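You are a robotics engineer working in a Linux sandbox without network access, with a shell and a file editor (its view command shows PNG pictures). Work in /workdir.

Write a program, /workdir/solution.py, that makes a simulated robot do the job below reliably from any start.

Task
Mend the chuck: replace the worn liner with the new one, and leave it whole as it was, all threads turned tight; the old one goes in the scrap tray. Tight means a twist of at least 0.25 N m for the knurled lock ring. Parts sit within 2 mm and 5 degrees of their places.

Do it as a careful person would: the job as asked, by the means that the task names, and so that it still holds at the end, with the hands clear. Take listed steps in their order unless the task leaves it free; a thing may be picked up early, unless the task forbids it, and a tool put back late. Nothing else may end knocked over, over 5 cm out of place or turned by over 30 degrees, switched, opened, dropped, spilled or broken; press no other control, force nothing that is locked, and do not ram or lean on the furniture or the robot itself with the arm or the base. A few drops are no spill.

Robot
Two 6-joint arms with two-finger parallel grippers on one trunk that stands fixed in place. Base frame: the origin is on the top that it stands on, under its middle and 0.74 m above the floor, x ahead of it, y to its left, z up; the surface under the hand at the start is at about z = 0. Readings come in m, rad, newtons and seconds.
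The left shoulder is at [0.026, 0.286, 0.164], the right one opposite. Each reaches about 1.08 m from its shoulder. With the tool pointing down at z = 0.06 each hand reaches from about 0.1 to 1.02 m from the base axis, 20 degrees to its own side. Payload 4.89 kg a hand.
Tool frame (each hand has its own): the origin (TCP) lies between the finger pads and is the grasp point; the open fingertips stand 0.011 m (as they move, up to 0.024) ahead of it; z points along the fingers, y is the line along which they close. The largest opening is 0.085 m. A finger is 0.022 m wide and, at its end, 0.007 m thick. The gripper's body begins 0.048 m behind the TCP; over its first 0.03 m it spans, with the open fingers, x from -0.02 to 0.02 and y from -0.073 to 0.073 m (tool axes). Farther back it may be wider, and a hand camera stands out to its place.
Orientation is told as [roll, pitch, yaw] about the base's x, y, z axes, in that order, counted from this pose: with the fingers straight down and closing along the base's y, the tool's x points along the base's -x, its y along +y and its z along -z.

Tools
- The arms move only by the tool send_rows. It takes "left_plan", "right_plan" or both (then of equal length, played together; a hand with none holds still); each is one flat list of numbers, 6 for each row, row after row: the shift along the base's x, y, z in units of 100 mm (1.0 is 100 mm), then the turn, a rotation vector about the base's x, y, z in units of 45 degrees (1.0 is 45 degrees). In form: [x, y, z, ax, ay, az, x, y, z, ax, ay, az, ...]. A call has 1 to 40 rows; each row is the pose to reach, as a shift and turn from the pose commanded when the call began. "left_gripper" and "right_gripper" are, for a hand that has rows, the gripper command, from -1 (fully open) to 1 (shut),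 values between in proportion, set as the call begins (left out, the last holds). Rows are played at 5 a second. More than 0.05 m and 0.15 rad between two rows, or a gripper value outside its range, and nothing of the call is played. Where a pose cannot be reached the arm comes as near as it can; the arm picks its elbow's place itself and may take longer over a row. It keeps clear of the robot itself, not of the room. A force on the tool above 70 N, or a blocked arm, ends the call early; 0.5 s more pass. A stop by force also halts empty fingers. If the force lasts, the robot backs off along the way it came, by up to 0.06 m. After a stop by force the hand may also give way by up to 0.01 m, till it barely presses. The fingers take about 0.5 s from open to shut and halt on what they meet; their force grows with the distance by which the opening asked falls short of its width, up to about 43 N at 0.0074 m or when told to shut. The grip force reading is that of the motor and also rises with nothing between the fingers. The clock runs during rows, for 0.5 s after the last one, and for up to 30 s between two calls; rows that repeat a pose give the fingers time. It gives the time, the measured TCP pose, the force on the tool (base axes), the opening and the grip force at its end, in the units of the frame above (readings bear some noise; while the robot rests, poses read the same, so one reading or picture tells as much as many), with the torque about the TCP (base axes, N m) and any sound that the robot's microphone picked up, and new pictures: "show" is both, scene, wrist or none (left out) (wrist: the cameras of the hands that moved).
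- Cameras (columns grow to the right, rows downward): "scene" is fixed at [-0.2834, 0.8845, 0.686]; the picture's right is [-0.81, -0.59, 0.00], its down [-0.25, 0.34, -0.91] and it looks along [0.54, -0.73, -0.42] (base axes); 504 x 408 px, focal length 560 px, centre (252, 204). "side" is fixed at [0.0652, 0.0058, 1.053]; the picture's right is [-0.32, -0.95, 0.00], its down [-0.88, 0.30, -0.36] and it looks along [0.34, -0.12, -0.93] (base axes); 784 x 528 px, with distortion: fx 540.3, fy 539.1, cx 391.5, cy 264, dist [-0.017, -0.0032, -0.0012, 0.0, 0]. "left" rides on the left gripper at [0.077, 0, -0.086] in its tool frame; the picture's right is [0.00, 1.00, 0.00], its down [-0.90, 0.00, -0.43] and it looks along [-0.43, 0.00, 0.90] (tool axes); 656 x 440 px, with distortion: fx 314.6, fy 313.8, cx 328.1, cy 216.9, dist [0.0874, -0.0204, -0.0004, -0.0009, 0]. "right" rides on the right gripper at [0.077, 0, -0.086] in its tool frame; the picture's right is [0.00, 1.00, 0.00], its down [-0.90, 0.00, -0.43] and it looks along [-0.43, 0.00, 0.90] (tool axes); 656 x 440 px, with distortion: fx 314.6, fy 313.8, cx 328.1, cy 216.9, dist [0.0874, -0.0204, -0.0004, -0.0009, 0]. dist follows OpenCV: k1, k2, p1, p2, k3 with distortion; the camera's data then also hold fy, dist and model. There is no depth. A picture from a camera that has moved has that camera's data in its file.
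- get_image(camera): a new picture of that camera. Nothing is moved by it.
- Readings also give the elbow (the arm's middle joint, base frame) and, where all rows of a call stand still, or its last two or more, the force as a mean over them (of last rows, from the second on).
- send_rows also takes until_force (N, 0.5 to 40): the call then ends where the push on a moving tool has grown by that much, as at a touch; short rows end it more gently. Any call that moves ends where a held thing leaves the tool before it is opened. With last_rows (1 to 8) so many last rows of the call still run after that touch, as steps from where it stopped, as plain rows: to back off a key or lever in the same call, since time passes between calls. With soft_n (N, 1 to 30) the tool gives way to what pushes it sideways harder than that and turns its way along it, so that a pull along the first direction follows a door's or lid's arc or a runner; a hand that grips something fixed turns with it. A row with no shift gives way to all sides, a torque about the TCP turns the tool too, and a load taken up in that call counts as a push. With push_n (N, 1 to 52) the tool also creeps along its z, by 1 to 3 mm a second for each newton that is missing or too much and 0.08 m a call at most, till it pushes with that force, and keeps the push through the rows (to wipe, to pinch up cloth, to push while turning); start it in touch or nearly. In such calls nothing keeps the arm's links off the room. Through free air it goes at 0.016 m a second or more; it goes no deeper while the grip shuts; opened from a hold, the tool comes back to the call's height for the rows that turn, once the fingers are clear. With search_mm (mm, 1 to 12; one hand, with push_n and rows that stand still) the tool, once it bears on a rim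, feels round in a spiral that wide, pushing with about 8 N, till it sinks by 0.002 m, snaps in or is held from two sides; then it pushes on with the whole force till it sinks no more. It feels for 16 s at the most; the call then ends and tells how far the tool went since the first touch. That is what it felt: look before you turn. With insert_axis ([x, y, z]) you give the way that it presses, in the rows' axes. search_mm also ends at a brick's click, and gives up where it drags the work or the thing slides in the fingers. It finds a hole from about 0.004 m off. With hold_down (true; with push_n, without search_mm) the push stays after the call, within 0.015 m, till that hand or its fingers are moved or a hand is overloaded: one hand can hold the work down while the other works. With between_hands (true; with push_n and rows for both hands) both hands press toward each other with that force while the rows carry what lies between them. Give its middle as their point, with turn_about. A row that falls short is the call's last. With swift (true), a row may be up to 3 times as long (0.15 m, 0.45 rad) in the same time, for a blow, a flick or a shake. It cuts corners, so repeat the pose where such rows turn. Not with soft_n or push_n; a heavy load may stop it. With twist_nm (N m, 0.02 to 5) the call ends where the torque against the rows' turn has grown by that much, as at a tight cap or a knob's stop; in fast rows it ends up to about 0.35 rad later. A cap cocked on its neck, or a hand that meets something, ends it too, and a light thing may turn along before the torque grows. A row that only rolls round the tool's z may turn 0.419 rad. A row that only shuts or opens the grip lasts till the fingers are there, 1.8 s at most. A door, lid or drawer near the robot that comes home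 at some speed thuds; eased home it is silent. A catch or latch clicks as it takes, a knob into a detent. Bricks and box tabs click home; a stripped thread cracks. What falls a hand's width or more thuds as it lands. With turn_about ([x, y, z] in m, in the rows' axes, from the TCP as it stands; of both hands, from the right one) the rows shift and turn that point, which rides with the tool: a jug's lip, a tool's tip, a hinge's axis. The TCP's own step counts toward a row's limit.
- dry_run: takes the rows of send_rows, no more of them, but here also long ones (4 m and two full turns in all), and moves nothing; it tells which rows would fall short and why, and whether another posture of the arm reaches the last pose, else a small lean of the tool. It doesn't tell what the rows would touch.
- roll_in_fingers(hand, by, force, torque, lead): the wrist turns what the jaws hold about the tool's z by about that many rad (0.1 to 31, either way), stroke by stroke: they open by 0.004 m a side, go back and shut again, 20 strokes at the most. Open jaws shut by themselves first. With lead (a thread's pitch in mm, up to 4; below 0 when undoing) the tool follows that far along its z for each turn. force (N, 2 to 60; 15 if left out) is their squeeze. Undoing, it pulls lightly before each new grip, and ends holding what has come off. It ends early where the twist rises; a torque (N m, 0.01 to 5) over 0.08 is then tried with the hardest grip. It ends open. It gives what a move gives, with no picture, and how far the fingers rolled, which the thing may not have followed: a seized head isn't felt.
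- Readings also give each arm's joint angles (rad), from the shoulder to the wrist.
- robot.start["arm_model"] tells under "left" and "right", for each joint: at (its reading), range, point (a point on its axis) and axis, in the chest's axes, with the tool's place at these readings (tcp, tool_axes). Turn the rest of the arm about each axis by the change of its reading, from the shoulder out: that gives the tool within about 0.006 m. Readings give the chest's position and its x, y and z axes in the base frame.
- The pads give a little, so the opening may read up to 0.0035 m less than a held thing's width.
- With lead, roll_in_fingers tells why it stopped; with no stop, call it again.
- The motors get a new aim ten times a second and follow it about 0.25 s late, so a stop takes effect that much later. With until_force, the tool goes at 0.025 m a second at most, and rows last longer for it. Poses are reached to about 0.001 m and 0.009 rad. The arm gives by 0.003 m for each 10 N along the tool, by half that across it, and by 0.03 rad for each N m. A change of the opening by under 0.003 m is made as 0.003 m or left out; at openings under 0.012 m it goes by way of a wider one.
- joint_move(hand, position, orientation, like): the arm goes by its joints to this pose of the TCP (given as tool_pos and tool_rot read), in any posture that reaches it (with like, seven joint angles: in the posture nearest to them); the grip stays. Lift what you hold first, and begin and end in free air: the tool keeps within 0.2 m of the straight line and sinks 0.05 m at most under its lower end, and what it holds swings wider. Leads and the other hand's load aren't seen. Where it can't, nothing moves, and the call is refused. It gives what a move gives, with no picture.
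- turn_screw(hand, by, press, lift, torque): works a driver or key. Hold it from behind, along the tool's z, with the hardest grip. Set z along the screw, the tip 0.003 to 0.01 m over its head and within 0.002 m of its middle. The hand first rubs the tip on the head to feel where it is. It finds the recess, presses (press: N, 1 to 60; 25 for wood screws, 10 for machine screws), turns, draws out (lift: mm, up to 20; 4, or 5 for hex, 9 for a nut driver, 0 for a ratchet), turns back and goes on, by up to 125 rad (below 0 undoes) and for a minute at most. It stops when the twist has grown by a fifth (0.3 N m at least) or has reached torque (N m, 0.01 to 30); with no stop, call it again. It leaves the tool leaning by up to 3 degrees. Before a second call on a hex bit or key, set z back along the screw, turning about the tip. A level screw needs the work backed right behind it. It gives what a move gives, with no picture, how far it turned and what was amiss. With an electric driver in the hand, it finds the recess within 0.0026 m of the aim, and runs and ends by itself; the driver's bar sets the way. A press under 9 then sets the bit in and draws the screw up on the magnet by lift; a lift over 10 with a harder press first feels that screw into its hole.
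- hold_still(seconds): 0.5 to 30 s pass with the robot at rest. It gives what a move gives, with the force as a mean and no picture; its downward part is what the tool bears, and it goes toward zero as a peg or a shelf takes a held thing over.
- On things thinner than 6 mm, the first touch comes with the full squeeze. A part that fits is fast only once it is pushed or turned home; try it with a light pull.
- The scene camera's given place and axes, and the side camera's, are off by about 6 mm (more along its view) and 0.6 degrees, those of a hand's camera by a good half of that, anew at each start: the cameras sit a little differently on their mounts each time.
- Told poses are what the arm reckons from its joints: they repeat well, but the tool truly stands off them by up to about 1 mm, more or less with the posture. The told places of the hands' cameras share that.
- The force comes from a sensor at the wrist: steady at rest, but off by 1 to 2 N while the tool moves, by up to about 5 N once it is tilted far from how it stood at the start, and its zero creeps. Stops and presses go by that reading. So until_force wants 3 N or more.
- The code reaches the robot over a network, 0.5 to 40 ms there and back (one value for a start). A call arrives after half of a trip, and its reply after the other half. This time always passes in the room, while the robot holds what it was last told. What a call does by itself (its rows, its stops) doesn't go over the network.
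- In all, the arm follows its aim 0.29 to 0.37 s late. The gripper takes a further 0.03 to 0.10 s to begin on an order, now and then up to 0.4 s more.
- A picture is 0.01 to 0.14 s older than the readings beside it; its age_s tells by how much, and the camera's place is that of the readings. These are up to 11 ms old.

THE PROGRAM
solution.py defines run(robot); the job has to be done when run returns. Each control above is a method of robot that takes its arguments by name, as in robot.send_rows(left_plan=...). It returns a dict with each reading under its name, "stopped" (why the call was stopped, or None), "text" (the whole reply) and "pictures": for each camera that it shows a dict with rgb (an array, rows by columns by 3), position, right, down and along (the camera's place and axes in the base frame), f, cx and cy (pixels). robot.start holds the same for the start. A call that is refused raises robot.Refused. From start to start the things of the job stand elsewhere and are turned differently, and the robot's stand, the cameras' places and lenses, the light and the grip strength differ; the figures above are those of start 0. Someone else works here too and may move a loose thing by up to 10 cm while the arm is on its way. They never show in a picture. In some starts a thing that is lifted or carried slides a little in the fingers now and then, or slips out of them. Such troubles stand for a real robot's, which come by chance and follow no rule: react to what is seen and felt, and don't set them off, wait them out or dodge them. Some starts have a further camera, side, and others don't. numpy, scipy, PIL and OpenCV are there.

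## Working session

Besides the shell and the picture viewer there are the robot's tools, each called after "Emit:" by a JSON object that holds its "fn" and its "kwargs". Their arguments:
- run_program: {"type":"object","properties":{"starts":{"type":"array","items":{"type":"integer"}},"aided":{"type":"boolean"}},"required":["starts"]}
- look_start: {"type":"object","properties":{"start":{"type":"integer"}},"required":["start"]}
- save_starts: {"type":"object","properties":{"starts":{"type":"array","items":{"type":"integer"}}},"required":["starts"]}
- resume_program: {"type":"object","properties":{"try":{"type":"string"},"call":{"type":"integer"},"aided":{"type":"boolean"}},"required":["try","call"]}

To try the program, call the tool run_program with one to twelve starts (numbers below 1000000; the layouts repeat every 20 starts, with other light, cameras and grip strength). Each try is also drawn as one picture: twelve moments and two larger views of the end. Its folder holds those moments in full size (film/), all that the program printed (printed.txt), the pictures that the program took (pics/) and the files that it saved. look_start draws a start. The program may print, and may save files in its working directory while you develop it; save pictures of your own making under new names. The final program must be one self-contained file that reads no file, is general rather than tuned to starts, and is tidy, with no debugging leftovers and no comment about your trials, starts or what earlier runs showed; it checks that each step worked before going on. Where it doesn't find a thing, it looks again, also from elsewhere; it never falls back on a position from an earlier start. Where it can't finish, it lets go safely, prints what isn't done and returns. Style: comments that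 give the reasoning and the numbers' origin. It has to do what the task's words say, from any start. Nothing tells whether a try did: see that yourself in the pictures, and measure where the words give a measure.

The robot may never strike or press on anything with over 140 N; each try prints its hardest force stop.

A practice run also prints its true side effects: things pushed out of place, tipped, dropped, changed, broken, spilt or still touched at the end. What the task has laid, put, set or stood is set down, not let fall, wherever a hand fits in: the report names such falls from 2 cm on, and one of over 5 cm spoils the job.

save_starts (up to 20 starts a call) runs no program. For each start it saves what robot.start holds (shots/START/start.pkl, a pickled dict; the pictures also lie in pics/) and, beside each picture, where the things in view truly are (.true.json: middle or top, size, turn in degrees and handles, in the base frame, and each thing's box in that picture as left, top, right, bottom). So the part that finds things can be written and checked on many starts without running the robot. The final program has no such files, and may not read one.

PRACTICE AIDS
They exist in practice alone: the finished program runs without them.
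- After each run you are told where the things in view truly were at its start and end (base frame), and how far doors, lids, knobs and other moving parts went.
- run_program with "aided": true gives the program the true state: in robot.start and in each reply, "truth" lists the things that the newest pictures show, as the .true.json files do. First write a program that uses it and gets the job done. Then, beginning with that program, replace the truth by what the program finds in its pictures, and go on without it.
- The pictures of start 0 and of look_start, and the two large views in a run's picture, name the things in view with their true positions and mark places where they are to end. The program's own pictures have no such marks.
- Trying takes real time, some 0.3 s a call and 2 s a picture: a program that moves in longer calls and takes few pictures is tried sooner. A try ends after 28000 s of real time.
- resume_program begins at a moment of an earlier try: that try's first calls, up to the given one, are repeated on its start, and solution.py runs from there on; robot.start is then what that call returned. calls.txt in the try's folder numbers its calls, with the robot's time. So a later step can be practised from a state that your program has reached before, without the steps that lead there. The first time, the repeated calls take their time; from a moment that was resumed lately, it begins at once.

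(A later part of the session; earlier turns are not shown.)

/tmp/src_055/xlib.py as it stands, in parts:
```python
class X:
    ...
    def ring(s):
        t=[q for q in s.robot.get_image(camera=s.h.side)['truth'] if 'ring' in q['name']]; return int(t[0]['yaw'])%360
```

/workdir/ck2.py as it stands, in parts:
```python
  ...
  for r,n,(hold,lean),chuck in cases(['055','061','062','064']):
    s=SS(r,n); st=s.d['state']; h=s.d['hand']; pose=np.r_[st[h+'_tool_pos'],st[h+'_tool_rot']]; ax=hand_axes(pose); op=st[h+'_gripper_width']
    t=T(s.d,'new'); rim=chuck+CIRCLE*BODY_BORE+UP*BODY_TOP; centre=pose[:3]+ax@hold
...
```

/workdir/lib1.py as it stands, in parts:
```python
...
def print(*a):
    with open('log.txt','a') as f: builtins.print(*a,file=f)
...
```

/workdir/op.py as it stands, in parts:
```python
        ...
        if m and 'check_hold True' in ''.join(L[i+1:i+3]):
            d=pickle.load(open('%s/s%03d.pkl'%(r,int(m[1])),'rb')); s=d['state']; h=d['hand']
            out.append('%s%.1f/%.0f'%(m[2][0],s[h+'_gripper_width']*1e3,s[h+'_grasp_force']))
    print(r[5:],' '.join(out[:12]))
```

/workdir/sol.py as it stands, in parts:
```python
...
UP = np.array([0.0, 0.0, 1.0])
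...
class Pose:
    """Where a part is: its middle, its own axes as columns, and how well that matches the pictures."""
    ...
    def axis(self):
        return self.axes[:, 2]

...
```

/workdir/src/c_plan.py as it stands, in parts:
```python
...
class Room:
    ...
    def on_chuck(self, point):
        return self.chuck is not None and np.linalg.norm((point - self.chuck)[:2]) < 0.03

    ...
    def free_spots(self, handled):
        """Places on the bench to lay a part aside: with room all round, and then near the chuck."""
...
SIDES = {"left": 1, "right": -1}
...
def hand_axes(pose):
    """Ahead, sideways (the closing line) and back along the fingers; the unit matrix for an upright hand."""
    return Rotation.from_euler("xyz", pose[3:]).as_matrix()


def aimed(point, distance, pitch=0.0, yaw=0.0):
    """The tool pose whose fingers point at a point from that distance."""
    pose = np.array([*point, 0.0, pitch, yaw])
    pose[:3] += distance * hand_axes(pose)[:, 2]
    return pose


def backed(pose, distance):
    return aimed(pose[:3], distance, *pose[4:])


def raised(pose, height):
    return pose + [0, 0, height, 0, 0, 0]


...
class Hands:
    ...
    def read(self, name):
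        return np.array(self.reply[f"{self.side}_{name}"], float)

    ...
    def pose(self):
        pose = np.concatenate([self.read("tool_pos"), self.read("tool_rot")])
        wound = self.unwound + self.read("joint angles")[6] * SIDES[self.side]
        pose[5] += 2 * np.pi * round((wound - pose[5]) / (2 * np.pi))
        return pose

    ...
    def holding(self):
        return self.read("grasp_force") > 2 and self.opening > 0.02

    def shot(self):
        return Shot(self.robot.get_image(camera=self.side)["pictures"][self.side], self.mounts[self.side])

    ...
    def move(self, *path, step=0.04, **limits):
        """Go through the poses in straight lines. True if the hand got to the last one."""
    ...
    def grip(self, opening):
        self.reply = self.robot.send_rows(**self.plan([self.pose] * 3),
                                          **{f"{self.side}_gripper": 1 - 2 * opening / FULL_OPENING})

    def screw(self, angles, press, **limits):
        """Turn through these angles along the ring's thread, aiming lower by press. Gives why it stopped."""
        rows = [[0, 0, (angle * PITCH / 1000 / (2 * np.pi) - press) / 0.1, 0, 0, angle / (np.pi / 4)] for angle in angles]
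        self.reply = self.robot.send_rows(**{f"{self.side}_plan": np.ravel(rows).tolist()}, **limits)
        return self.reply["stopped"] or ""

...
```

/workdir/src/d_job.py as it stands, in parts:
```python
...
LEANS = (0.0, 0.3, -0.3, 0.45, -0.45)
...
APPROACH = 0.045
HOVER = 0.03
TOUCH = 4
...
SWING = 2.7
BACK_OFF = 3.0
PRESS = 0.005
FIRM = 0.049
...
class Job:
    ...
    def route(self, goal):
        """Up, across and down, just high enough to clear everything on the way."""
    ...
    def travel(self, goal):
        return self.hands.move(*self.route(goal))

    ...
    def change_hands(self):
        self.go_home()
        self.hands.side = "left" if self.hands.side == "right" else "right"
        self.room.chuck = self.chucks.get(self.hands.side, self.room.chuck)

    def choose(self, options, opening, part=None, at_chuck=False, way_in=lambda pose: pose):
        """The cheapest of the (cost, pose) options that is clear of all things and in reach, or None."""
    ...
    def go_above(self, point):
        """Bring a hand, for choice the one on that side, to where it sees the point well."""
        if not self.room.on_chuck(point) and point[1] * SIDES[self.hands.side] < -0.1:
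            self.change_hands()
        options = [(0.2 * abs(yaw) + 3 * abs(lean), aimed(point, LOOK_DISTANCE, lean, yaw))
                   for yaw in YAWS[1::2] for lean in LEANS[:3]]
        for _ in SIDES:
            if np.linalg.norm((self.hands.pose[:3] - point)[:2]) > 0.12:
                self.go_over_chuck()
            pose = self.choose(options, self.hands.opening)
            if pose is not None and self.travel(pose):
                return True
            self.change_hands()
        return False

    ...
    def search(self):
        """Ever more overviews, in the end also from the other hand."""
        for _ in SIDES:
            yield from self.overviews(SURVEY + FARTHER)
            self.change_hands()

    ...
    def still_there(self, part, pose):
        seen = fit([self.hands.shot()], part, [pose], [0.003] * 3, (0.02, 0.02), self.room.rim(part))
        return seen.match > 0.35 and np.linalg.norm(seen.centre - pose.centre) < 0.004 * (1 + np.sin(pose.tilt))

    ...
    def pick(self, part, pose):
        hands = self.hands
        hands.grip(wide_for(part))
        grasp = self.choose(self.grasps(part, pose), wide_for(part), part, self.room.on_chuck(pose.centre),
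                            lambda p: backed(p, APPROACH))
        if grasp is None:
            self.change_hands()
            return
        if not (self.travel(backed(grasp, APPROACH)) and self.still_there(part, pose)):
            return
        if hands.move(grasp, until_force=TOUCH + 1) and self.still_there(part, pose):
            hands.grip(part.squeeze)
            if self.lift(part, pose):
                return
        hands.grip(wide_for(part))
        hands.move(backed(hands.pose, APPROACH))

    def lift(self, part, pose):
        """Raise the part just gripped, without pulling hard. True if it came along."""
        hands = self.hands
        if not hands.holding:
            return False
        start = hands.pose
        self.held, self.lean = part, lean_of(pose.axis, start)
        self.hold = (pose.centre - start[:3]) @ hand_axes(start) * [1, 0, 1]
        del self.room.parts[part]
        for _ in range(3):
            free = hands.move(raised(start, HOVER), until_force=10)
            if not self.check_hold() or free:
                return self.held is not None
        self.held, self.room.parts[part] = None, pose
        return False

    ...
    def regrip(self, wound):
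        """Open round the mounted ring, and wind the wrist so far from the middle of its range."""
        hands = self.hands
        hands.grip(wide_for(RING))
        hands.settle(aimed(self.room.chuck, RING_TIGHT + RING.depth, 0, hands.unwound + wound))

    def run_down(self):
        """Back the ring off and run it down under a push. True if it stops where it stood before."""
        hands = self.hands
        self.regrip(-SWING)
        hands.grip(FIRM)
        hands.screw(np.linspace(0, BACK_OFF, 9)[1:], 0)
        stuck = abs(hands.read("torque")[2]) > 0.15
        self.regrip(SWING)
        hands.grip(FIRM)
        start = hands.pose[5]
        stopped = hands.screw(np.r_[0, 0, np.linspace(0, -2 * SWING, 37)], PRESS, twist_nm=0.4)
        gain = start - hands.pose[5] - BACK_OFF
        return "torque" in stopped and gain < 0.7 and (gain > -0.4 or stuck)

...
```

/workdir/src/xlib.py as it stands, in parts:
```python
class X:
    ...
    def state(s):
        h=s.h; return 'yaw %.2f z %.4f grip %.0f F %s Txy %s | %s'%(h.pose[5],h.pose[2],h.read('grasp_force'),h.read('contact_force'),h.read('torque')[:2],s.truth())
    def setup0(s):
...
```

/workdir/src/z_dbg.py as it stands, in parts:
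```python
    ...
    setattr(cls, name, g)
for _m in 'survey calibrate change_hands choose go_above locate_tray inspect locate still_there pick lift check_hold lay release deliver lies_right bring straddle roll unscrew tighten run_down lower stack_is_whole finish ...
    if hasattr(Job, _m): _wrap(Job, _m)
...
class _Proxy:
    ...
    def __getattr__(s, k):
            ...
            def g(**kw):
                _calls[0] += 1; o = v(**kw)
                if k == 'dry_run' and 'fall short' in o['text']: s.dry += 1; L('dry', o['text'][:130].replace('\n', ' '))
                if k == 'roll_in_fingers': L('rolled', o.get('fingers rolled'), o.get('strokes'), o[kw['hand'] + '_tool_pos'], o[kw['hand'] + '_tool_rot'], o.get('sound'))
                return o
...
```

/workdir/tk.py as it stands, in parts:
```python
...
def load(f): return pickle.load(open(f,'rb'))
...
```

View /workdir/runs/066_start29/s020.png

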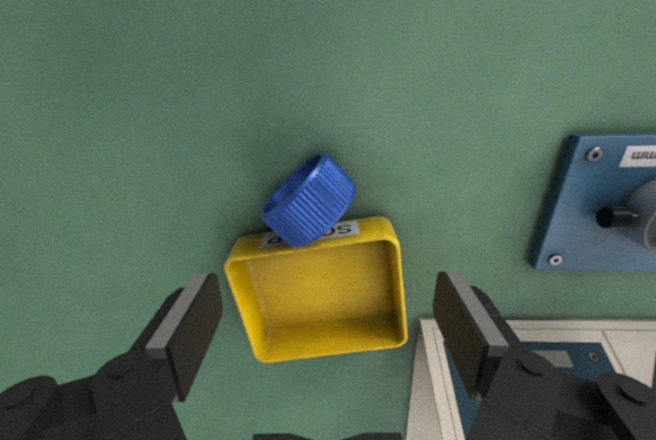

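```bash
cd /workdir; cat mk.sh mkx.sh; cat src/x1.py src/x3.py; cat rd.py; sed -n 1040,1075p runs/066_start26/log.txt | cut -c1-200 | grep -n "calibrate\|roll" ; grep "calibrate None" runs/066_start26/log.txt runs/066_start29/log.txt
```

```text
#!/bin/bash
cd /workdir; cat src/a_see.py src/b_room.py src/c_plan.py src/d_job.py > sol.py
if [ "$1" = final ]; then cp sol.py solution.py; else cat sol.py src/z_dbg.py $1 > solution.py; fi
python -m py_compile solution.py
#!/bin/bash
cd /workdir; cat src/xlib.py src/x2.py > /tmp/x.py; ./mk.sh /tmp/x.py

def run(robot):
    j=Job(_Proxy(robot)); h=j.hands
    def rep(tag):
        t=[x for x in robot.get_image(camera='left')['truth'] if 'ring' in x['name']]
        print(tag,h.reply['t'],h.pose,h.opening,h.read('grasp_force'),h.read('contact_force'),(h.reply['stopped'] or '')[:60],t and (t[0]['centre'],t[0]['tilt'],t[0].get('yaw')))
    rep('start')
    h.move(raised(h.pose,0.03),step=0.01); rep('plain lift')
    h.move(raised(h.pose,0.03),step=0.01); rep('plain lift')

def run(robot):
    j=Job(_Proxy(robot)); h=j.hands; r=j.room; h.side='left'
    h.mounts['left']=np.array([0.0017,-0.0019,0.0062,0.0006,0.0019,0.0007]); r.chuck=c=np.array([0.3607,0.0997,0]); r.bare[:]=True
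    j.chucks={'left':c,'right':c}
    home=np.array([0.4617,0.1003,0.0])
    def tr():
        t=[x for x in robot.get_image(camera='left')['truth'] if x['name']=='new liner'][0]; return '%s t%d'%(t['centre'],t['tilt'])
    def fresh():
        r.parts[NEW]=Pose(home+UP*.012,np.eye(3))
        for _ in range(5):
            p=j.locate(NEW); j.pick(NEW,p)
            if j.held and abs(j.lean)<.05 and p.tilt<.1: return
            if j.held: j.lay(lambda:home,0.3)
    h.move(raised(h.pose,.05))
    for dx,dy in [(0,0),(.5,0),(1,0),(1.5,0),(2,0),(2.5,0),(-.5,0),(-1,0),(.7,1),(.7,2),(.7,-1),(.7,-2)]:
        fresh()
        foot=r.seat(NEW)-UP*NEW.half+[dx/1e3,dy/1e3,0]
        h.move(*j.route(raised(j.resting(foot,0,0),HOVER)),step=.025); j.check_hold(); q=j.resting(foot,0,0)
        h.settle(raised(q,HOVER)); pre=h.pose; t0=tr()
        h.move(raised(q,.015),step=.01); pre2=h.pose
        h.move(raised(q,-0.005),until_force=4)
        s='%s %s hold %s mis %s pre %s %s %s z %.1f %s %s'%(dx,dy,np.round(j.hold*1e3,1),np.round(j.misread*1e3,1),np.round((pre-q)[:2]*1e3,1),np.round((pre2-q)[:2]*1e3,1),t0,(h.pose[2]-q[2])*1e3,np.round((h.pose-q)[:2]*1e3,1),tr())
        j.check_hold(); s+=' fit lean %.2f shot %d'%(j.lean,_n[0]); print(s)
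        h.move(raised(h.pose,0.03),step=0.01); j.check_hold()
        for _ in range(3):
            if j.held: j.lay(lambda:home,0.3)
import sys,glob,pickle,re,numpy as np
for r in sorted(sum([glob.glob('runs/%s*'%a) for a in sys.argv[1:]],[])):
    try: lines=open(r+'/log.txt').read().split('\n')
    except: continue
    if not any('run_down' in l for l in lines): continue
    out=[]
    for l in lines:
        m=re.search(r'screw (\S+) T (\S+) .*grip (\S+)',l)
        if m: out.append('%s%s'%('B' if float(m[1])>0 else 'F',m[2]) + (' g%s'%m[3][:2] if float(m[1])>0 else ''))
        m=re.search(r'< run_down (\S+)',l)
        if m: out.append('gain %s |'%m[1][:5])
    ys=[]
    for f in sorted(glob.glob(r+'/s[0-9]*.pkl'))[-14:]:
        d=pickle.load(open(f,'rb'))
        t=[t for t in d['truth'] or [] if 'ring' in t['name']]
        if t and (not ys or abs(ys[-1]-t[0]['yaw'])>2): ys.append(t[0]['yaw'])
    print(r[5:],' '.join(out),ys[-3:], 'total', (ys[-3]-ys[-1])%360 if len(ys)>2 else '')
28: 816.1 #579    > roll 26 0.45
29: 817.1 #581      rolled 18.85 7 [0.3601, 0.1, 0.084] [0.009, -0.012, -3.136] None
30: 884.2 #581    < roll  
31: 884.2 #581    > roll 26 0.45
32: 887.4 #585      rolled 1.065 2 [0.3596, 0.0999, 0.0838] [0.0, 0.0, -0.153] None
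33: 911.2 #585    < roll the twist at the wrist rose to the torque asked for 
runs/066_start26/log.txt:  36.3 #18    < calibrate None [-0.0006  0.0021  0.0052  0.0021  0.0057  0.0026] [0.3596 0.1002 0.    ]
runs/066_start26/log.txt:  70.8 #34    < calibrate None [-0.0006 -0.0011 -0.0003 -0.0067 -0.0011 -0.0002] [0.3591 0.1    0.    ]
runs/066_start29/log.txt:  36.7 #18    < calibrate None [ 0.0002 -0.0006 -0.0041  0.0038  0.0023  0.0012] [0.3604 0.1005 0.    ]
runs/066_start29/log.txt:  71.6 #34    < calibrate None [-0.0024 -0.0015 -0.0015 -0.0027  0.003   0.0021] [0.3598 0.1004 0.    ]
```

```bash
cd /workdir; cat > src/x4.py <<'E'

def run(robot):
    j=Job(_Proxy(robot)); h=j.hands; r=j.room; h.side='left'
    r.chuck=np.array([0.3591,0.1,0])
    def yaw():
        return [x['yaw'] for x in robot.get_image(camera='left')['truth'] if 'ring' in x['name']]
    for k,rows in enumerate((8,8,24,8,24,8,24,8,24,8,24)):
        if k: j.regrip(-SWING); h.grip(FIRM)
        a=h.pose[5]
        s=h.screw(np.linspace(0,BACK_OFF,rows+1)[1:],0,**({'until_force':25} if k else {}))
        print(rows,'went %.2f'%(h.pose[5]-a),'T',h.read('torque')[2],h.read('grasp_force'),yaw(),s[:200])
        j.regrip(SWING); h.grip(FIRM); a=h.pose[5]
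        s=h.screw(np.r_[0, 0, np.linspace(0, -2 * SWING, 37)], PRESS, twist_nm=0.4)
        print('    fwd %.2f'%(a-h.pose[5]),'T',h.read('torque')[2],yaw(),s[:70])
E
./mk.sh src/x4.py
```

```text
(no output)
```

Emit:
{"fn": "resume_program", "kwargs": {"try": "066_start26", "call": 613, "aided": true}}

```text
start 26: the program ran to its end; ended at 1269 s after 140 calls; force stops 1, the hardest at 70 N; side effects: ck ring is still touched; picture: runs/067_start26/film.png
truly, at the start (base frame, m): new liner middle [0.399, 0.313, 0.012], turned -147.0 degrees; brass collar middle [0.36, 0.1, 0.079], turned -90.0 degrees; knurled lock ring middle [0.36, 0.1, 0.075], turned -90.0 degrees; worn liner middle [0.36, 0.1, 0.07], turned -90.0 degrees; scrap tray top [0.235, 0.092, 0.004], turned -83.0 degrees; leaflet middle [0.576, 0.032, 0.133], turned -87.0 degrees; scrap tray middle [0.235, 0.092, 0.018], turned -83.0 degrees
truly, at the end (base frame, m): new liner middle [0.36, 0.1, 0.069], turned 145.0 degrees; brass collar middle [0.36, 0.099, 0.078], turned -102.0 degrees; knurled lock ring middle [0.36, 0.1, 0.075], turned 115.0 degrees; worn liner middle [0.234, 0.092, 0.016], turned -90.0 degrees; scrap tray top [0.235, 0.092, 0.004], turned -83.0 degrees; scrap tray middle [0.235, 0.092, 0.018], turned -83.0 degrees; leaflet middle [0.576, 0.032, 0.133], turned -87.0 degrees; lotion bottle middle [0.64, -0.5, 0.072], turned -82.0 degrees; lotion bottle middle [0.67, -0.37, 0.072], turned -110.0 degrees
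8 went 2.58 T -0.25 26.1 [99.0] stopped in row 8 (left hand): the force on the tool passed its limit at 70 N (the readings are from after the stop); the commanded pose is now the measured one
    fwd 0.25 T -0.13 [98.0] stopped in row 6 (left hand): the torque grew by the amount asked; the
8 went 3.01 T -0.06 26.5 [-90.0] 
    fwd 2.90 T -0.37 [99.0] stopped in row 25 (left hand): the torque grew by the amount asked; th
24 went 3.01 T -0.05 25.9 [-88.0] 
    fwd 2.94 T -0.32 [107.0] stopped in row 25 (left hand): the torque grew by the amount asked; th
8 went 3.00 T -0.01 27.9 [-87.0] 
    fwd 2.96 T -0.23 [109.0] stopped in row 25 (left hand): the torque grew by the amount asked; th
24 went 3.00 T 0.04 32.4 [-79.0] 
    fwd 3.27 T -0.47 [103.0] stopped in row 26 (left hand): the torque grew by the amount asked; th
8 went 3.00 T -0.06 25.4 [-86.0] 
    fwd 2.97 T -0.17 [110.0] stopped in row 25 (left hand): the torque grew by the amount asked; th
24 went 3.00 T 0.0 34.5 [-78.0] 
    fwd 3.28 T -0.49 [103.0] stopped in row 26 (left hand): the torque grew by the amount asked; th
8 went 3.00 T -0.01 25.7 [-86.0] 
    fwd 2.99 T -0.29 [107.0] stopped in row 25 (left hand): the torque grew by the amount asked; th
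24 went 3.00 T 0.01 32.0 [-81.0] 
    fwd 3.30 T -0.57 [101.0] stopped in row 26 (left hand): the torque grew by the amount asked; th
8 went 3.00 T -0.02 26.0 [-87.0] 
    fwd 2.97 T -0.2 [107.0] stopped in row 25 (left hand): the torque grew by the amount asked; th
24 went 3.00 T -0.02 31.5 [-81.0] 
    fwd 3.06 T -0.01 [115.0] stopped in row 26 (left hand): the torque grew by the amount asked; th
```

```bash
cd /workdir; python - <<'E'
import re
p='src/d_job.py'; s=open(p).read()
s=s.replace('''        if grasp is None:
            self.change_hands()
            return
        if not (self.travel(backed(grasp, APPROACH))''','''        if grasp is None:
            if not (abs(pose.axis[2]) < 0.3 and self.shift(part, pose)):
                self.change_hands()
            return
        if not (self.travel(backed(grasp, APPROACH))''')
s=s.replace('''    def lift(self, part, pose):
''','''    def pinches(self, part, pose):
        """Ways to take a part that lies on its side by its two faces, with the fingertips 0.016 m over its edge."""
        yaws = np.arctan2(pose.axis[1], pose.axis[0]) + np.pi * np.arange(-1.5, 2)
        for yaw, pitch, aside in product(yaws[abs(yaws) < 3.2], LEANS, (0, 0.008, -0.008)):
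            pinch = aimed(pose.centre, part.radius + 0.008, pitch, yaw)
            pinch[:3] += aside * hand_axes(pinch)[:, 0]
            yield 0.2 * abs(yaw) + abs(pitch) + 50 * abs(aside), pinch

    def shift(self, part, pose):
        """Carry a part that has rolled up against something into the open. False if there is no way to."""
        hands, opening = self.hands, 2 * part.half + 0.012
        hands.grip(opening)
        pinch = self.choose(self.pinches(part, pose), opening, part, way_in=lambda p: backed(p, APPROACH))
        if pinch is None:
            return False
        ways = [place + UP * part.radius - pose.centre for place in self.room.free_spots(part)]
        goal = self.choose([(np.linalg.norm(way), pinch + [*way, 0, 0, 0]) for way in ways], opening, part,
                           way_in=lambda p: raised(p, HOVER))
        if goal is None:
            return False
        if (self.travel(backed(pinch, APPROACH)) and self.still_there(part, pose)
                and hands.move(pinch, until_force=TOUCH + 1)):
            hands.grip(2 * part.half - 0.004)
            self.held, self.hold = part, (pose.centre - pinch[:3]) @ hand_axes(pinch)
            hands.move(*self.route(raised(goal, HOVER)), step=0.025)
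            if hands.holding:
                hands.move(raised(hands.pose, goal[2] - 0.005 - hands.pose[2]), until_force=TOUCH)
            self.held, self.room.parts[part] = None, Pose(pose.centre + (hands.pose - pinch)[:3] * [1, 1, 0], pose.axes)
            hands.grip(opening)
        hands.move(backed(hands.pose, APPROACH))
        return True

    def lift(self, part, pose):
''')
s=s.replace('''        if not self.room.on_chuck(point) and point[1] * SIDES[self.hands.side] < -0.1:''','''        if point[1] * SIDES[self.hands.side] < -0.1 and not (self.room.on_chuck(point) or self.whim):''')
s=s.replace('''        hands.screw(np.linspace(0, BACK_OFF, 9)[1:], 0)
        stuck = abs(hands.read("torque")[2]) > 0.15
''','''        stuck = hands.screw(np.linspace(0, BACK_OFF, 9)[1:], 0, until_force=25) or abs(hands.read("torque")[2]) > 0.15
''')
s=s.replace('''(gain > -0.4 or stuck)''','''(gain > -0.4 or bool(stuck))''')
open(p,'w').write(s)
p='src/c_plan.py'; s=open(p).read()
s=s.replace('self.opening > 0.02','self.opening > 0.01')
open(p,'w').write(s)
p='src/z_dbg.py'; s=open(p).read()
s=s.replace("still_there pick lift","still_there pick shift lift")
open(p,'w').write(s)
E
./mk.sh
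```

```text
(no output)
```

Emit:
{"fn": "run_program", "kwargs": {"starts": [29], "aided": true}}

```text
start 29: the program ran to its end; ended at 252 s after 93 calls; force stops 0; side effects: ck ring on the floor; picture: runs/068_start29/film.png
truly, at the start (base frame, m): new liner middle [0.251, 0.178, 0.012], turned -165.0 degrees; brass collar middle [0.36, 0.1, 0.079], turned -90.0 degrees; knurled lock ring middle [0.36, 0.1, 0.075], turned -90.0 degrees; worn liner middle [0.36, 0.1, 0.07], turned -90.0 degrees; scrap tray top [0.423, -0.126, 0.004], turned -81.0 degrees; lotion bottle middle [0.67, -0.37, 0.072], turned -110.0 degrees; scrap tray middle [0.423, -0.126, 0.018], turned -81.0 degrees; lotion bottle middle [0.71, -0.445, 0.072], turned -96.0 degrees; lotion bottle middle [0.64, -0.5, 0.072], turned -82.0 degrees; leaflet middle [0.558, 0.17, 0.133], turned -89.0 degrees
truly, at the end (base frame, m): new liner middle [0.251, 0.178, 0.012], turned -165.0 degrees; brass collar middle [0.36, 0.1, 0.079], turned -90.0 degrees; knurled lock ring middle [-0.021, -1.795, -0.725], turned -173.0 degrees; worn liner middle [0.36, 0.1, 0.07], turned -90.0 degrees; scrap tray top [0.423, -0.126, 0.004], turned -81.0 degrees; lotion bottle middle [0.64, -0.5, 0.072], turned -82.0 degrees; lotion bottle middle [0.67, -0.37, 0.072], turned -110.0 degrees
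Stopped: I cannot find the lock ring. Not done: take it apart; scrap the worn liner; put it together with the new liner; tighten the lock ring; see that the worn liner is still in the scrap tray.
calls 93 shots 33 real 295
```

```bash
cd /workdir; sed -n 14,70p runs/068_start29/log.txt | cut -c1-260; grep -H "held thing left" runs/0[5-6]*/log.txt | cut -c1-220
```

```text
  72.0 #34  > bring lock ring aside
  72.0 #34    > locate lock ring
  72.0 #34      > inspect lock ring [0.3597 0.1004 0.075 ] [0. 0. 1.]
  72.0 #34        > go_above [0.3597 0.1004 0.075 ]
  72.0 #34          > choose
  72.0 #35          < choose [0.3597 0.1004 0.185  0.     0.     0.    ] 
  75.0 #36        < go_above True 
  75.0 #37        tray shot15 Pose([ 0.4214 -0.1224  0.    ] tilt 0.0 m 0.71)
  75.0 #37        > choose
  75.0 #38        < choose [ 0.3601  0.1701  0.1846 -0.003   0.002  -0.003 ] 
  76.9 #40        fit [shot15,shot16] lock ring Pose([0.3601 0.1005 0.0749] tilt 1.0 m 0.86) line 0.86 cover 0.88 ERR [ 0.1  0.5 -0.1] true tilt 0
  76.9 #40      < inspect Pose([0.3601 0.1005 0.0749] tilt 1.0 m 0.86) 
  76.9 #40    < locate Pose([0.3601 0.1005 0.0749] tilt 1.0 m 0.86) 
  76.9 #40    > lies_right lock ring Pose([0.3601 0.1005 0.0749] tilt 1.0 m 0.86) aside
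  76.9 #40    < lies_right False 
  76.9 #40    > unscrew Pose([0.3601 0.1005 0.0749] tilt 1.0 m 0.86)
  76.9 #40      > straddle Pose([0.3601 0.1005 0.0749] tilt 1.0 m 0.86)
  84.4 #43        move left [0.3597 0.1004 0.0829 0.     0.     0.    ] -> [ 0.3598  0.1006  0.083   0.      0.002  -0.002 ] F [-0.8  0.5  0.4] True  
  84.4 #43      < straddle True 
  84.4 #43      > roll -26 1.0
  85.5 #45        rolled -14.661 6 [0.3601, 0.1, 0.0883] [0.004, -0.014, 2.075] None
 155.2 #45      < roll  
 155.2 #45      > roll -26 1.0
 158.5 #49        rolled -6.283 3 [0.3594, 0.0996, 0.0956] [0.002, 0.0, 2.072] None
 192.2 #49      < roll it has come off its thread and is still held 
 192.2 #49      > lift lock ring Pose([0.3597 0.1004 0.0876] tilt 0.0 m 0.00)
 194.3 #50        move left [0.3594 0.0996 0.1256 0.002  0.     2.072 ] -> [0.3596 0.0999 0.1257 0.002  0.     2.072 ] F [-0.4  0.3 -1.1] True  
 194.3 #50        > check_hold
 194.3 #51          fit [shot17] lock ring Pose([0.3591 0.1006 0.1163] tilt 0.2 m 0.78) line 0.78 cover 0.95 ERR [ 0.1  0.6 -0.7] true tilt 0
 194.3 #51        < check_hold True hold [ 0.0008  0.0001 -0.0094] lean -0.003
 194.3 #51      < lift True 
 194.3 #51    < unscrew None 
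 194.3 #51    > deliver aside
 194.3 #51      > lay _ 0.3
 194.3 #51        > choose
 194.3 #52        < choose [0.2192 0.0449 0.0245 0.     0.     0.    ] 
 196.6 #53        move left [0.2192 0.0449 0.1408 0.     0.     0.    ] -> [ 0.3231  0.0856  0.1407  0.002  -0.002   1.529 ] F [-0.4  0.5  0.1] False stopped in row 6 (left hand): the held thing left the tool; the commanded pose is now the measured o 
 196.6 #53        > check_hold
 199.7 #55        < check_hold False hold [ 0.0008  0.0001 -0.0094] lean -0.003
 199.7 #55      < lay False 
 199.7 #55    < deliver None 
 199.7 #55    > locate lock ring
 199.7 #55      > inspect lock ring [0.323  0.0865 0.015 ] [0. 0. 1.]
 199.7 #55        > go_above [0.323  0.0865 0.015 ]
 199.7 #55          > choose
 199.7 #56          < choose [0.323  0.0865 0.125  0.     0.     0.    ] 
 203.7 #57        < go_above True 
 203.7 #58        > choose
 203.7 #59        < choose [ 0.3226  0.1567  0.1248  0.      0.     -0.002 ] 
 205.6 #61        fit [shot18,shot19] lock ring Pose([0.323  0.0865 0.015 ] tilt 0.0 m 0.00) line 0.00 cover 0.00 ERR [ 344.  1881.5  740. ] true tilt 180
 205.6 #61      < inspect None 
 227.0 #76      > change_hands
 229.2 #77      < change_hands None 
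 247.9 #91      > change_hands
 250.1 #92      < change_hands None 
 250.1 #92  > finish
 251.7 #93  < finish None 
runs/055_start16/log.txt: 230.4 #88        move left [0.5013 0.1348 0.1433 0.     0.     0.    ] -> [0.4887 0.1314 0.1445 0.001  0.002  0.002 ] F [-0.7 -0.3  0. ] False stopped in row 7 (left hand): the held thing left t
runs/055_start2/log.txt: 613.5 #318    spin -5.40 -> -0.03 [ 0.3115 -0.0497  0.0822 -0.002  -0.002  -2.945 ] grip 18.4 F [-0.4  0.   1.2] stopped in row 14 (left hand): the held thing left the tool; the commanded pose  
runs/055_start2/log.txt: 725.8 #376    spin -5.40 -> 0.11 [ 0.3104 -0.0501  0.0831 -0.003  -0.002  -3.1612] grip 17.4 F [-1.2  1.2  0.8] stopped in row 14 (left hand): the held thing left the tool; the commanded pose  
runs/055_start2/log.txt: 956.7 #495    spin -5.40 -> 0.07 [ 0.31   -0.0504  0.0832  0.007   0.     -1.707 ] grip 9.9 F [ 0.2 -0.4  0.7] stopped in row 10 (left hand): the held thing left the tool; the commanded pose  
runs/055_start3/log.txt: 346.1 #187        move left [0.3608 0.0999 0.1428 0.     0.     0.    ] -> [ 0.3616  0.1062  0.1426  0.     -0.004  -0.002 ] F [ 0.2  0.3 -0.3] False stopped in row 11 (left hand): the held thing
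runs/055_start3/log.txt: 865.2 #512    spin -5.40 -> 0.41 [ 0.36    0.0999  0.0828 -0.002   0.002   1.037 ] grip 16.9 F [ 0.9 -0.6 -0.3] stopped in row 4 (left hand): the held thing left the tool; the commanded pose i 
runs/055_start3/log.txt: 964.8 #560    spin -5.40 -> 0.18 [ 0.3602  0.1     0.0832  0.002   0.002  -2.925 ] grip 16.1 F [ 0.7  0.5 -0.8] stopped in row 14 (left hand): the held thing left the tool; the commanded pose  
runs/055_start5/log.txt: 938.4 #587    spin -5.40 -> -0.53 [ 0.2111 -0.0005  0.0826 -0.003   0.005  -3.4752] grip 15.7 F [-1.5  0.   0.3] stopped in row 14 (left hand): the held thing left the tool; the commanded pose  
runs/061_start21/log.txt: 426.6 #257        move left [0.3658 0.2613 0.0797 0.     1.08   0.8   ] -> [ 0.3634  0.2612  0.0798 -0.009   0.817   0.785 ] F [-1.8 -0.7  0.1] False stopped in row 12 (left hand): the held thin
runs/061_start21/log.txt: 678.0 #577        move left [ 0.2379  0.218   0.063   0.     -0.45    0.8   ] -> [ 0.2367  0.2177  0.0636  0.005  -0.454   0.803 ] F [ 0.  -0.9  0.1] False stopped in row 2 (left hand): the held
runs/061_start21/log.txt: 706.0 #608        move left [0.2574 0.2205 0.0888 0.     1.1    0.    ] -> [0.2578 0.2201 0.0881 0.007  1.098  0.005 ] F [-2.3 -0.5  2.3] False stopped in row 16 (left hand): the held thing left
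runs/061_start21/log.txt: 834.9 #751        move left [ 0.2363  0.2167  0.084   0.     -0.45    0.8   ] -> [ 0.2363  0.2164  0.0846  0.005  -0.447   0.799 ] F [-0.3  0.2  0.2] False stopped in row 12 (left hand): the hel
runs/061_start21/log.txt:1073.5 #1022        move left [0.2622 0.2196 0.0986 0.     0.86   0.    ] -> [ 0.2548  0.2192  0.0983  0.      0.091  -1.834 ] F [-0.7 -0.4  0.8] False stopped in row 14 (left hand): the held thi
runs/061_start21/log.txt:1099.2 #1042        move left [0.258  0.2203 0.089  0.     1.1    0.    ] -> [0.2585 0.2202 0.0887 0.005  1.1    0.005 ] F [-2.2 -0.6  2.7] False stopped in row 16 (left hand): the held thing lef
runs/061_start24/log.txt: 886.5 #609      move left [ 0.2132  0.2482  0.0629  0.      0.3    -0.002 ] -> [ 0.213   0.2484  0.0444  0.      0.3    -0.002 ] F [ 0.3 -1.7 -0.8] False stopped in row 1 (left hand): the held t
runs/061_start24/log.txt: 887.9 #611      move left [ 0.2132  0.2482  0.0629  0.      0.3    -0.002 ] -> [ 0.213   0.2482  0.0603  0.      0.296  -0.001 ] F [ 0.5 -1.5 -0.4] False stopped in row 1 (left hand): the held t
runs/061_start26/log.txt: 662.6 #454        move left [0.3159 0.2613 0.0883 0.     1.1    0.4   ] -> [ 0.2986  0.2527  0.0875  0.002  -0.248   0.747 ] F [ 0.8  0.4 -0.3] False stopped in row 4 (left hand): the held thing
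runs/061_start29/log.txt: 239.8 #89        move left [0.36   0.2545 0.1437 0.     0.     0.    ] -> [ 0.3598  0.254   0.1437 -0.002  -0.005   0.    ] F [-0.7  0.2  0. ] False stopped in row 9 (left hand): the held thing 
runs/061_start29/log.txt: 459.2 #244        move left [0.3636 0.2644 0.0862 0.     0.86   1.2   ] -> [0.3636 0.2631 0.0864 0.002  0.431  0.176 ] F [-1.  -0.3 -1. ] False stopped in row 20 (left hand): the held thing left
runs/061_start29/log.txt: 759.9 #486      move left [ 0.2788 -0.0644  0.1078  0.      1.1    -1.6   ] -> [ 0.2597  0.1071  0.1072  0.002   0.324  -0.475 ] F [-0.4  0.5 -1.1] False stopped in row 7 (left hand): the held t
runs/061_start29/log.txt:1322.4 #952        move left [0.3672 0.2705 0.0881 0.     1.1    1.2   ] -> [ 0.3583  0.2548  0.0874  0.002  -0.26    0.497 ] F [-0.8 -1.  -1. ] False stopped in row 4 (left hand): the held thing
runs/061_start29/log.txt:1347.3 #972        move left [0.3667 0.2705 0.0879 0.     1.1    1.2   ] -> [0.3668 0.2693 0.0873 0.002  1.035  1.171 ] F [-0.2 -0.9 -1.2] False stopped in row 16 (left hand): the held thing left
runs/061_start29/log.txt:1379.3 #1001        move left [0.366  0.2709 0.1024 0.     1.1    1.2   ] -> [ 0.3485  0.2438  0.1021  0.009   0.164  -0.487 ] F [-0.8  0.  -1.5] False stopped in row 13 (left hand): the held thi
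runs/062_start27/log.txt: 317.9 #153        move left [ 0.0624  0.1485  0.0642 -0.002   0.002  -0.002 ] -> [ 0.0618  0.1487  0.0633 -0.002   0.002  -0.002 ] F [-0.2 -0.1 -0.4] False stopped in row 2 (left hand): the held
runs/062_start34/log.txt: 437.2 #256        move left [0.4653 0.3297 0.1699 0.     1.1    0.    ] -> [ 0.4234  0.3904  0.1692 -0.002  -0.117  -0.004 ] F [-0.1  0.4  0. ] False stopped in row 7 (left hand): the held thing
runs/065_start28/log.txt: 227.9 #86        move left [0.4304 0.2653 0.1436 0.     0.     0.    ] -> [ 0.3758  0.1681  0.1442 -0.002   0.002  -0.003 ] F [0.2 0.2 0. ] False stopped in row 7 (left hand): the held thing lef
runs/066_start21/log.txt: 387.2 #218        move left [0.3662 0.2621 0.0794 0.     1.1    0.8   ] -> [ 0.3588  0.2554  0.0788 -0.005  -0.131   0.482 ] F [-0.6 -0.1 -0.4] False stopped in row 5 (left hand): the held thing
runs/066_start21/log.txt: 767.0 #528        move left [0.3641 0.259  0.0492 0.     1.08   0.8   ] -> [0.363  0.259  0.0501 0.023  1.086  0.819 ] F [-2.2 -1.2  2.3] False stopped in row 2 (left hand): the held thing left 
runs/066_start25/log.txt: 712.6 #521        move left [0.2738 0.1652 0.0815 0.     1.1    1.2   ] -> [ 0.2671  0.1576  0.082  -0.003  -0.243   0.166 ] F [ 0.2  0.3 -1.4] False stopped in row 5 (left hand): the held thing
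runs/066_start28/log.txt: 273.0 #120        move right [ 0.3095  0.0494  0.126  -0.004  -0.002   0.    ] -> [ 0.3095  0.0496  0.1138 -0.004  -0.002   0.    ] F [ 0.5 -0.5 -0.1] False stopped in row 1 (right hand): the he
runs/066_start29/log.txt: 197.5 #55        move left [0.2199 0.0449 0.1391 0.     0.     0.    ] -> [ 0.3212  0.0848  0.1388 -0.002   0.002   1.497 ] F [0.5 0.7 0.1] False stopped in row 6 (left hand): the held thing lef
runs/068_start29/log.txt: 196.6 #53        move left [0.2192 0.0449 0.1408 0.     0.     0.    ] -> [ 0.3231  0.0856  0.1407  0.002  -0.002   1.529 ] F [-0.4  0.5  0.1] False stopped in row 6 (left hand): the held thing 
```

View /workdir/runs/068_start29/film.png

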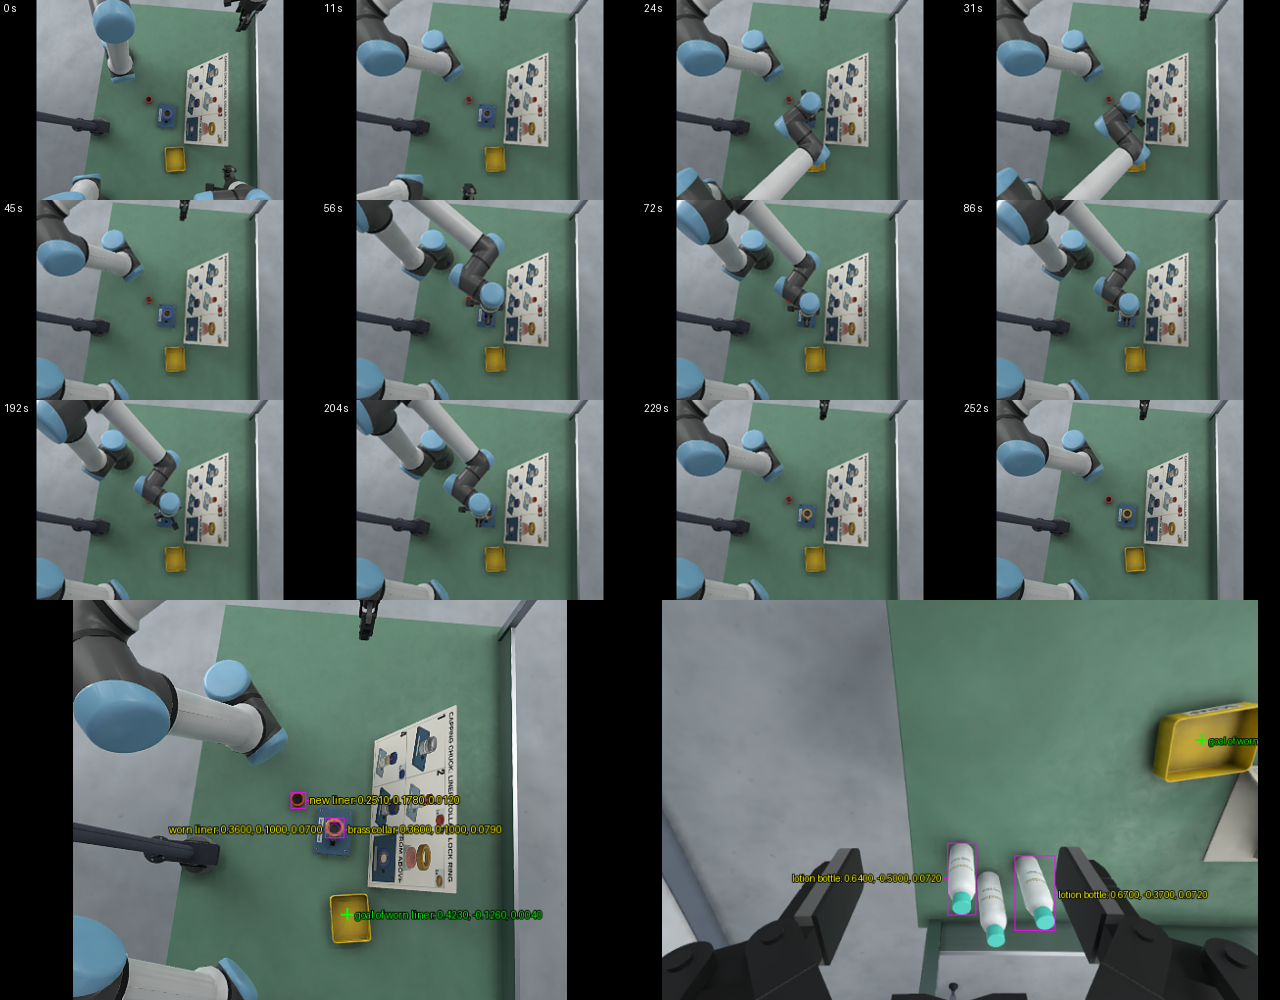

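```bash
cd /workdir; python - <<'E'
import glob,re
from tk import *
for r in sorted(glob.glob('runs/06[1258]_*')+glob.glob('runs/066*')):
    try: txt=open(r+'/log.txt').read()
    except: continue
    m=re.search(r'> lift lock ring.*?fit \[shot(\d+)\]',txt,re.S)
    if not m: continue
    d=load('%s/s%03d.pkl'%(r,int(m[1]))); s=d['state']; h=d['hand']
    rest=txt[m.end():]; seg=rest[:rest.find('< deliver')]
    holds=re.findall(r'check_hold (\S+) hold \[(.*?)\] lean (\S+)',seg)
    print(r[5:],h,'w %.4f f %.1f'%(s[h+'_gripper_width'],s[h+'_grasp_force']),'yaw %.2f'%s[h+'_tool_rot'][2],[(a[0],b.split()[2],c) for a,b,c in holds])
E
sed -n 38,62p runs/061_start29/log.txt | cut -c1-200
```

```text
061_start21 left w 0.0580 f 22.7 yaw 2.08 [('T', '-0.0096', '-0.012'), ('T', '-0.0096', '-0.009'), ('T', '-0.0097', '-0.009'), ('T', '-0.0091', '0.007')]
061_start24 left w 0.0580 f 39.7 yaw 2.08 [('T', '-0.0086', '-0.005'), ('T', '-0.0084', '0.004'), ('T', '-0.0078', '-0.004'), ('T', '-0.0082', '0.002')]
061_start26 left w 0.0579 f 43.2 yaw 2.08 [('T', '-0.0092', '-0.004'), ('T', '-0.0085', '-0.004'), ('T', '-0.009', '-0.003'), ('T', '-0.0092', '-0.002')]
061_start28 left w 0.0581 f 42.8 yaw 1.91 [('T', '-0.0097', '0.004'), ('T', '-0.0096', '0.002'), ('T', '-0.0097', '0.001'), ('T', '-0.0096', '0.004')]
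061_start29 left w 0.0580 f 26.9 yaw 2.08 [('T', '-0.0088', '0.003'), ('T', '-0.0084', '0.004'), ('T', '-0.0086', '-0.002'), ('T', '-0.0085', '0.001')]
061_start31 left w 0.0580 f 24.4 yaw 1.93 [('T', '-0.0077', '-0.008'), ('T', '-0.0079', '-0.008'), ('T', '-0.008', '-0.010'), ('T', '-0.0077', '-0.001')]
062_start20 left w 0.0581 f 35.2 yaw 1.93 [('T', '-0.0099', '-0.001'), ('T', '-0.0099', '0.005'), ('T', '-0.0094', '-0.001'), ('T', '-0.0101', '0.003')]
062_start22 left w 0.0580 f 25.7 yaw 1.75 [('T', '-0.0094', '-0.002'), ('T', '-0.0095', '-0.001'), ('T', '-0.0096', '-0.002'), ('T', '-0.009', '0.006')]
062_start23 left w 0.0580 f 27.4 yaw 2.08 [('T', '-0.0075', '-0.009'), ('T', '-0.0076', '-0.006'), ('T', '-0.0075', '-0.009'), ('T', '-0.007', '0.004')]
062_start25 left w 0.0580 f 30.6 yaw 1.74 [('T', '-0.0093', '-0.007'), ('T', '-0.0091', '-0.010'), ('T', '-0.009', '-0.009'), ('T', '-0.0086', '0.003')]
062_start27 left w 0.0580 f 27.4 yaw 1.91 [('T', '-0.0099', '0.004'), ('T', '-0.0095', '-0.001'), ('T', '-0.0099', '0.000'), ('T', '-0.0099', '0.004')]
062_start30 left w 0.0579 f 37.8 yaw 2.08 [('T', '-0.0091', '-0.010'), ('T', '-0.0085', '-0.010'), ('T', '-0.0086', '-0.010'), ('T', '-0.0083', '-0.003')]
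062_start33 left w 0.0580 f 27.7 yaw 2.09 [('T', '-0.0087', '-0.015'), ('T', '-0.0084', '-0.015'), ('T', '-0.0087', '-0.014'), ('T', '-0.0083', '0.001')]
062_start34 left w 0.0580 f 28.1 yaw 2.10 [('T', '-0.0087', '-0.000'), ('T', '-0.0084', '0.001'), ('T', '-0.0084', '0.000'), ('T', '-0.0081', '0.007')]
062_start35 left w 0.0580 f 28.5 yaw 2.08 [('T', '-0.0085', '-0.005'), ('T', '-0.0078', '-0.002'), ('T', '-0.0079', '0.001'), ('T', '-0.0077', '0.011')]
062_start36 left w 0.0579 f 30.6 yaw 2.09 [('T', '-0.0099', '0.008'), ('T', '-0.0099', '0.002'), ('T', '-0.0097', '0.001'), ('T', '-0.0096', '0.009')]
062_start39 left w 0.0580 f 36.7 yaw 1.76 [('T', '-0.0093', '-0.024'), ('T', '-0.009', '-0.025'), ('T', '-0.0086', '-0.024'), ('T', '-0.009', '-0.004')]
062_start51 left w 0.0580 f 26.2 yaw 1.91 [('T', '-0.008', '-0.010'), ('T', '-0.0084', '-0.008'), ('T', '-0.0083', '-0.009'), ('T', '-0.0076', '0.011')]
065_start21 left w 0.0580 f 22.5 yaw 2.09 [('T', '-0.0102', '-0.005'), ('T', '-0.0105', '-0.001'), ('T', '-0.0101', '-0.001'), ('T', '-0.01', '0.004')]
065_start24 left w 0.0580 f 39.1 yaw 2.09 [('T', '-0.0092', '-0.002'), ('T', '-0.009', '0.002'), ('T', '-0.0092', '0.002'), ('T', '-0.0093', '-0.003')]
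065_start26 left w 0.0579 f 43.6 yaw 2.09 [('T', '-0.0097', '-0.001'), ('T', '-0.0088', '-0.002'), ('T', '-0.0096', '-0.000'), ('T', '-0.0093', '0.005')]
065_start28 left w 0.0581 f 42.7 yaw 1.93 [('T', '-0.0096', '0.003'), ('T', '-0.0169', '-0.004'), ('T', '-0.0168', '-0.004'), ('T', '-0.0165', '-0.002')]
065_start29 left w 0.0580 f 26.7 yaw 2.08 [('T', '-0.009', '0.003'), ('T', '-0.0091', '0.002'), ('T', '-0.0091', '0.001'), ('T', '-0.0087', '0.002')]
065_start31 left w 0.0580 f 24.6 yaw 1.92 [('T', '-0.0083', '-0.007'), ('T', '-0.0081', '-0.007'), ('T', '-0.0082', '-0.009'), ('T', '-0.0078', '0.000')]
066_start21 left w 0.0580 f 22.4 yaw 2.08 [('T', '-0.0098', '-0.005'), ('T', '-0.0097', '-0.003'), ('T', '-0.0094', '-0.003'), ('T', '-0.0091', '0.004')]
066_start24 left w 0.0580 f 39.6 yaw 2.09 [('T', '-0.0097', '0.002'), ('T', '-0.0093', '0.004'), ('T', '-0.0094', '0.003'), ('T', '-0.0096', '0.006')]
066_start25 left w 0.0580 f 30.9 yaw 1.74 [('T', '-0.0094', '-0.004'), ('T', '-0.009', '-0.006'), ('T', '-0.0097', '-0.007'), ('T', '-0.0088', '0.009')]
066_start26 left w 0.0579 f 43.3 yaw 2.10 [('T', '-0.009', '-0.000'), ('T', '-0.0086', '-0.001'), ('T', '-0.0086', '-0.000'), ('T', '-0.0086', '-0.002')]
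066_start28 left w 0.0581 f 42.3 yaw 1.93 [('T', '-0.0098', '-0.001'), ('T', '-0.0092', '-0.005'), ('T', '-0.009', '-0.005'), ('T', '-0.0092', '0.004')]
066_start29 left w 0.0580 f 26.7 yaw 2.08 [('T', '-0.0077', '-0.007'), ('F', '-0.0077', '-0.007')]
066_start31 left w 0.0580 f 24.7 yaw 1.91 [('T', '-0.008', '0.000'), ('T', '-0.0078', '0.002'), ('T', '-0.0078', '0.001'), ('T', '-0.0079', '0.004')]
066_start39 left w 0.0580 f 36.9 yaw 1.76 [('T', '-0.0091', '-0.008'), ('T', '-0.009', '-0.008'), ('T', '-0.0092', '-0.008'), ('T', '-0.0088', '0.003')]
068_start29 left w 0.0580 f 26.7 yaw 2.07 [('T', '-0.0094', '-0.003'), ('F', '-0.0094', '-0.003')]
 192.7 #51      < roll it has come off its thread and is still held 
 192.7 #51      > lift lock ring Pose([0.3597 0.1004 0.0868] tilt 0.0 m 0.00)
 194.8 #52        move left [ 0.3596  0.1002  0.1248 -0.005   0.002   2.085 ] -> [ 0.3592  0.1005  0.1252 -0.005   0.002   2.085 ] F [-0.1  0.1 -1.5] True  
 194.8 #52        > check_hold
 194.8 #53          fit [shot17] lock ring Pose([0.3592 0.1006 0.1164] tilt 0.5 m 0.79) line 0.79 cover 0.95 ERR [ 0.2  0.6 -0.6] true tilt 1
 194.8 #53        < check_hold True hold [ 0.0001 -0.     -0.0088] lean 0.003 mis 0.0
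 194.8 #53      < lift True 
 194.8 #53    < unscrew None 
 194.8 #53    > deliver aside
 194.8 #53      > lay _ 0.3
 194.8 #53        > choose
 194.8 #54        < choose [0.2199 0.07   0.0238 0.     0.     0.    ] 
 199.9 #55        > check_hold
 199.9 #56          fit [shot18] lock ring Pose([0.2192 0.0709 0.1313] tilt 0.5 m 0.84) line 0.84 cover 0.96 ERR [0.2 0.9 0.3] true tilt 0
 199.9 #56          tray shot18 Pose([ 0.4201 -0.1247  0.    ] tilt 0.0 m 0.42)
 199.9 #56        < check_hold True hold [-0.0006  0.0006 -0.0084] lean 0.004 mis 0.0
 204.7 #57        move left [0.2206 0.0694 0.0535 0.     0.     0.    ] -> [ 0.2208  0.0694  0.0537 -0.003   0.      0.    ] F [-1.   0.2 -0.7] True  
 204.7 #57        > check_hold
 204.7 #58          fit [shot19] lock ring Pose([0.22   0.0697 0.0451] tilt 0.4 m 0.87) line 0.87 cover 0.98 ERR [-0.   0.7  0.1] true tilt 0
 204.7 #58        < check_hold True hold [-0.0008  0.0003 -0.0086] lean -0.002 mis 0.0
 204.7 #58        > lower [0.22 0.07 0.  ] 0.0 0.0
 210.6 #62          move left [0.2208 0.0697 0.0187 0.     0.     0.    ] -> [ 0.2209  0.0703  0.0231 -0.002   0.      0.    ] F [-0.6  0.2  0.6] False stopped in row 2 (left hand): the force on the t
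 210.6 #62          > check_hold
 210.6 #63            fit [shot20] lock ring Pose([0.2201 0.0708 0.0146] tilt 0.3 m 0.59) line 0.59 cover 0.97 ERR [ 0.1  0.8 -0.4] true tilt 0
 210.6 #63          < check_hold True hold [-0.0008  0.0006 -0.0085] lean 0.001 mis 0.0
```

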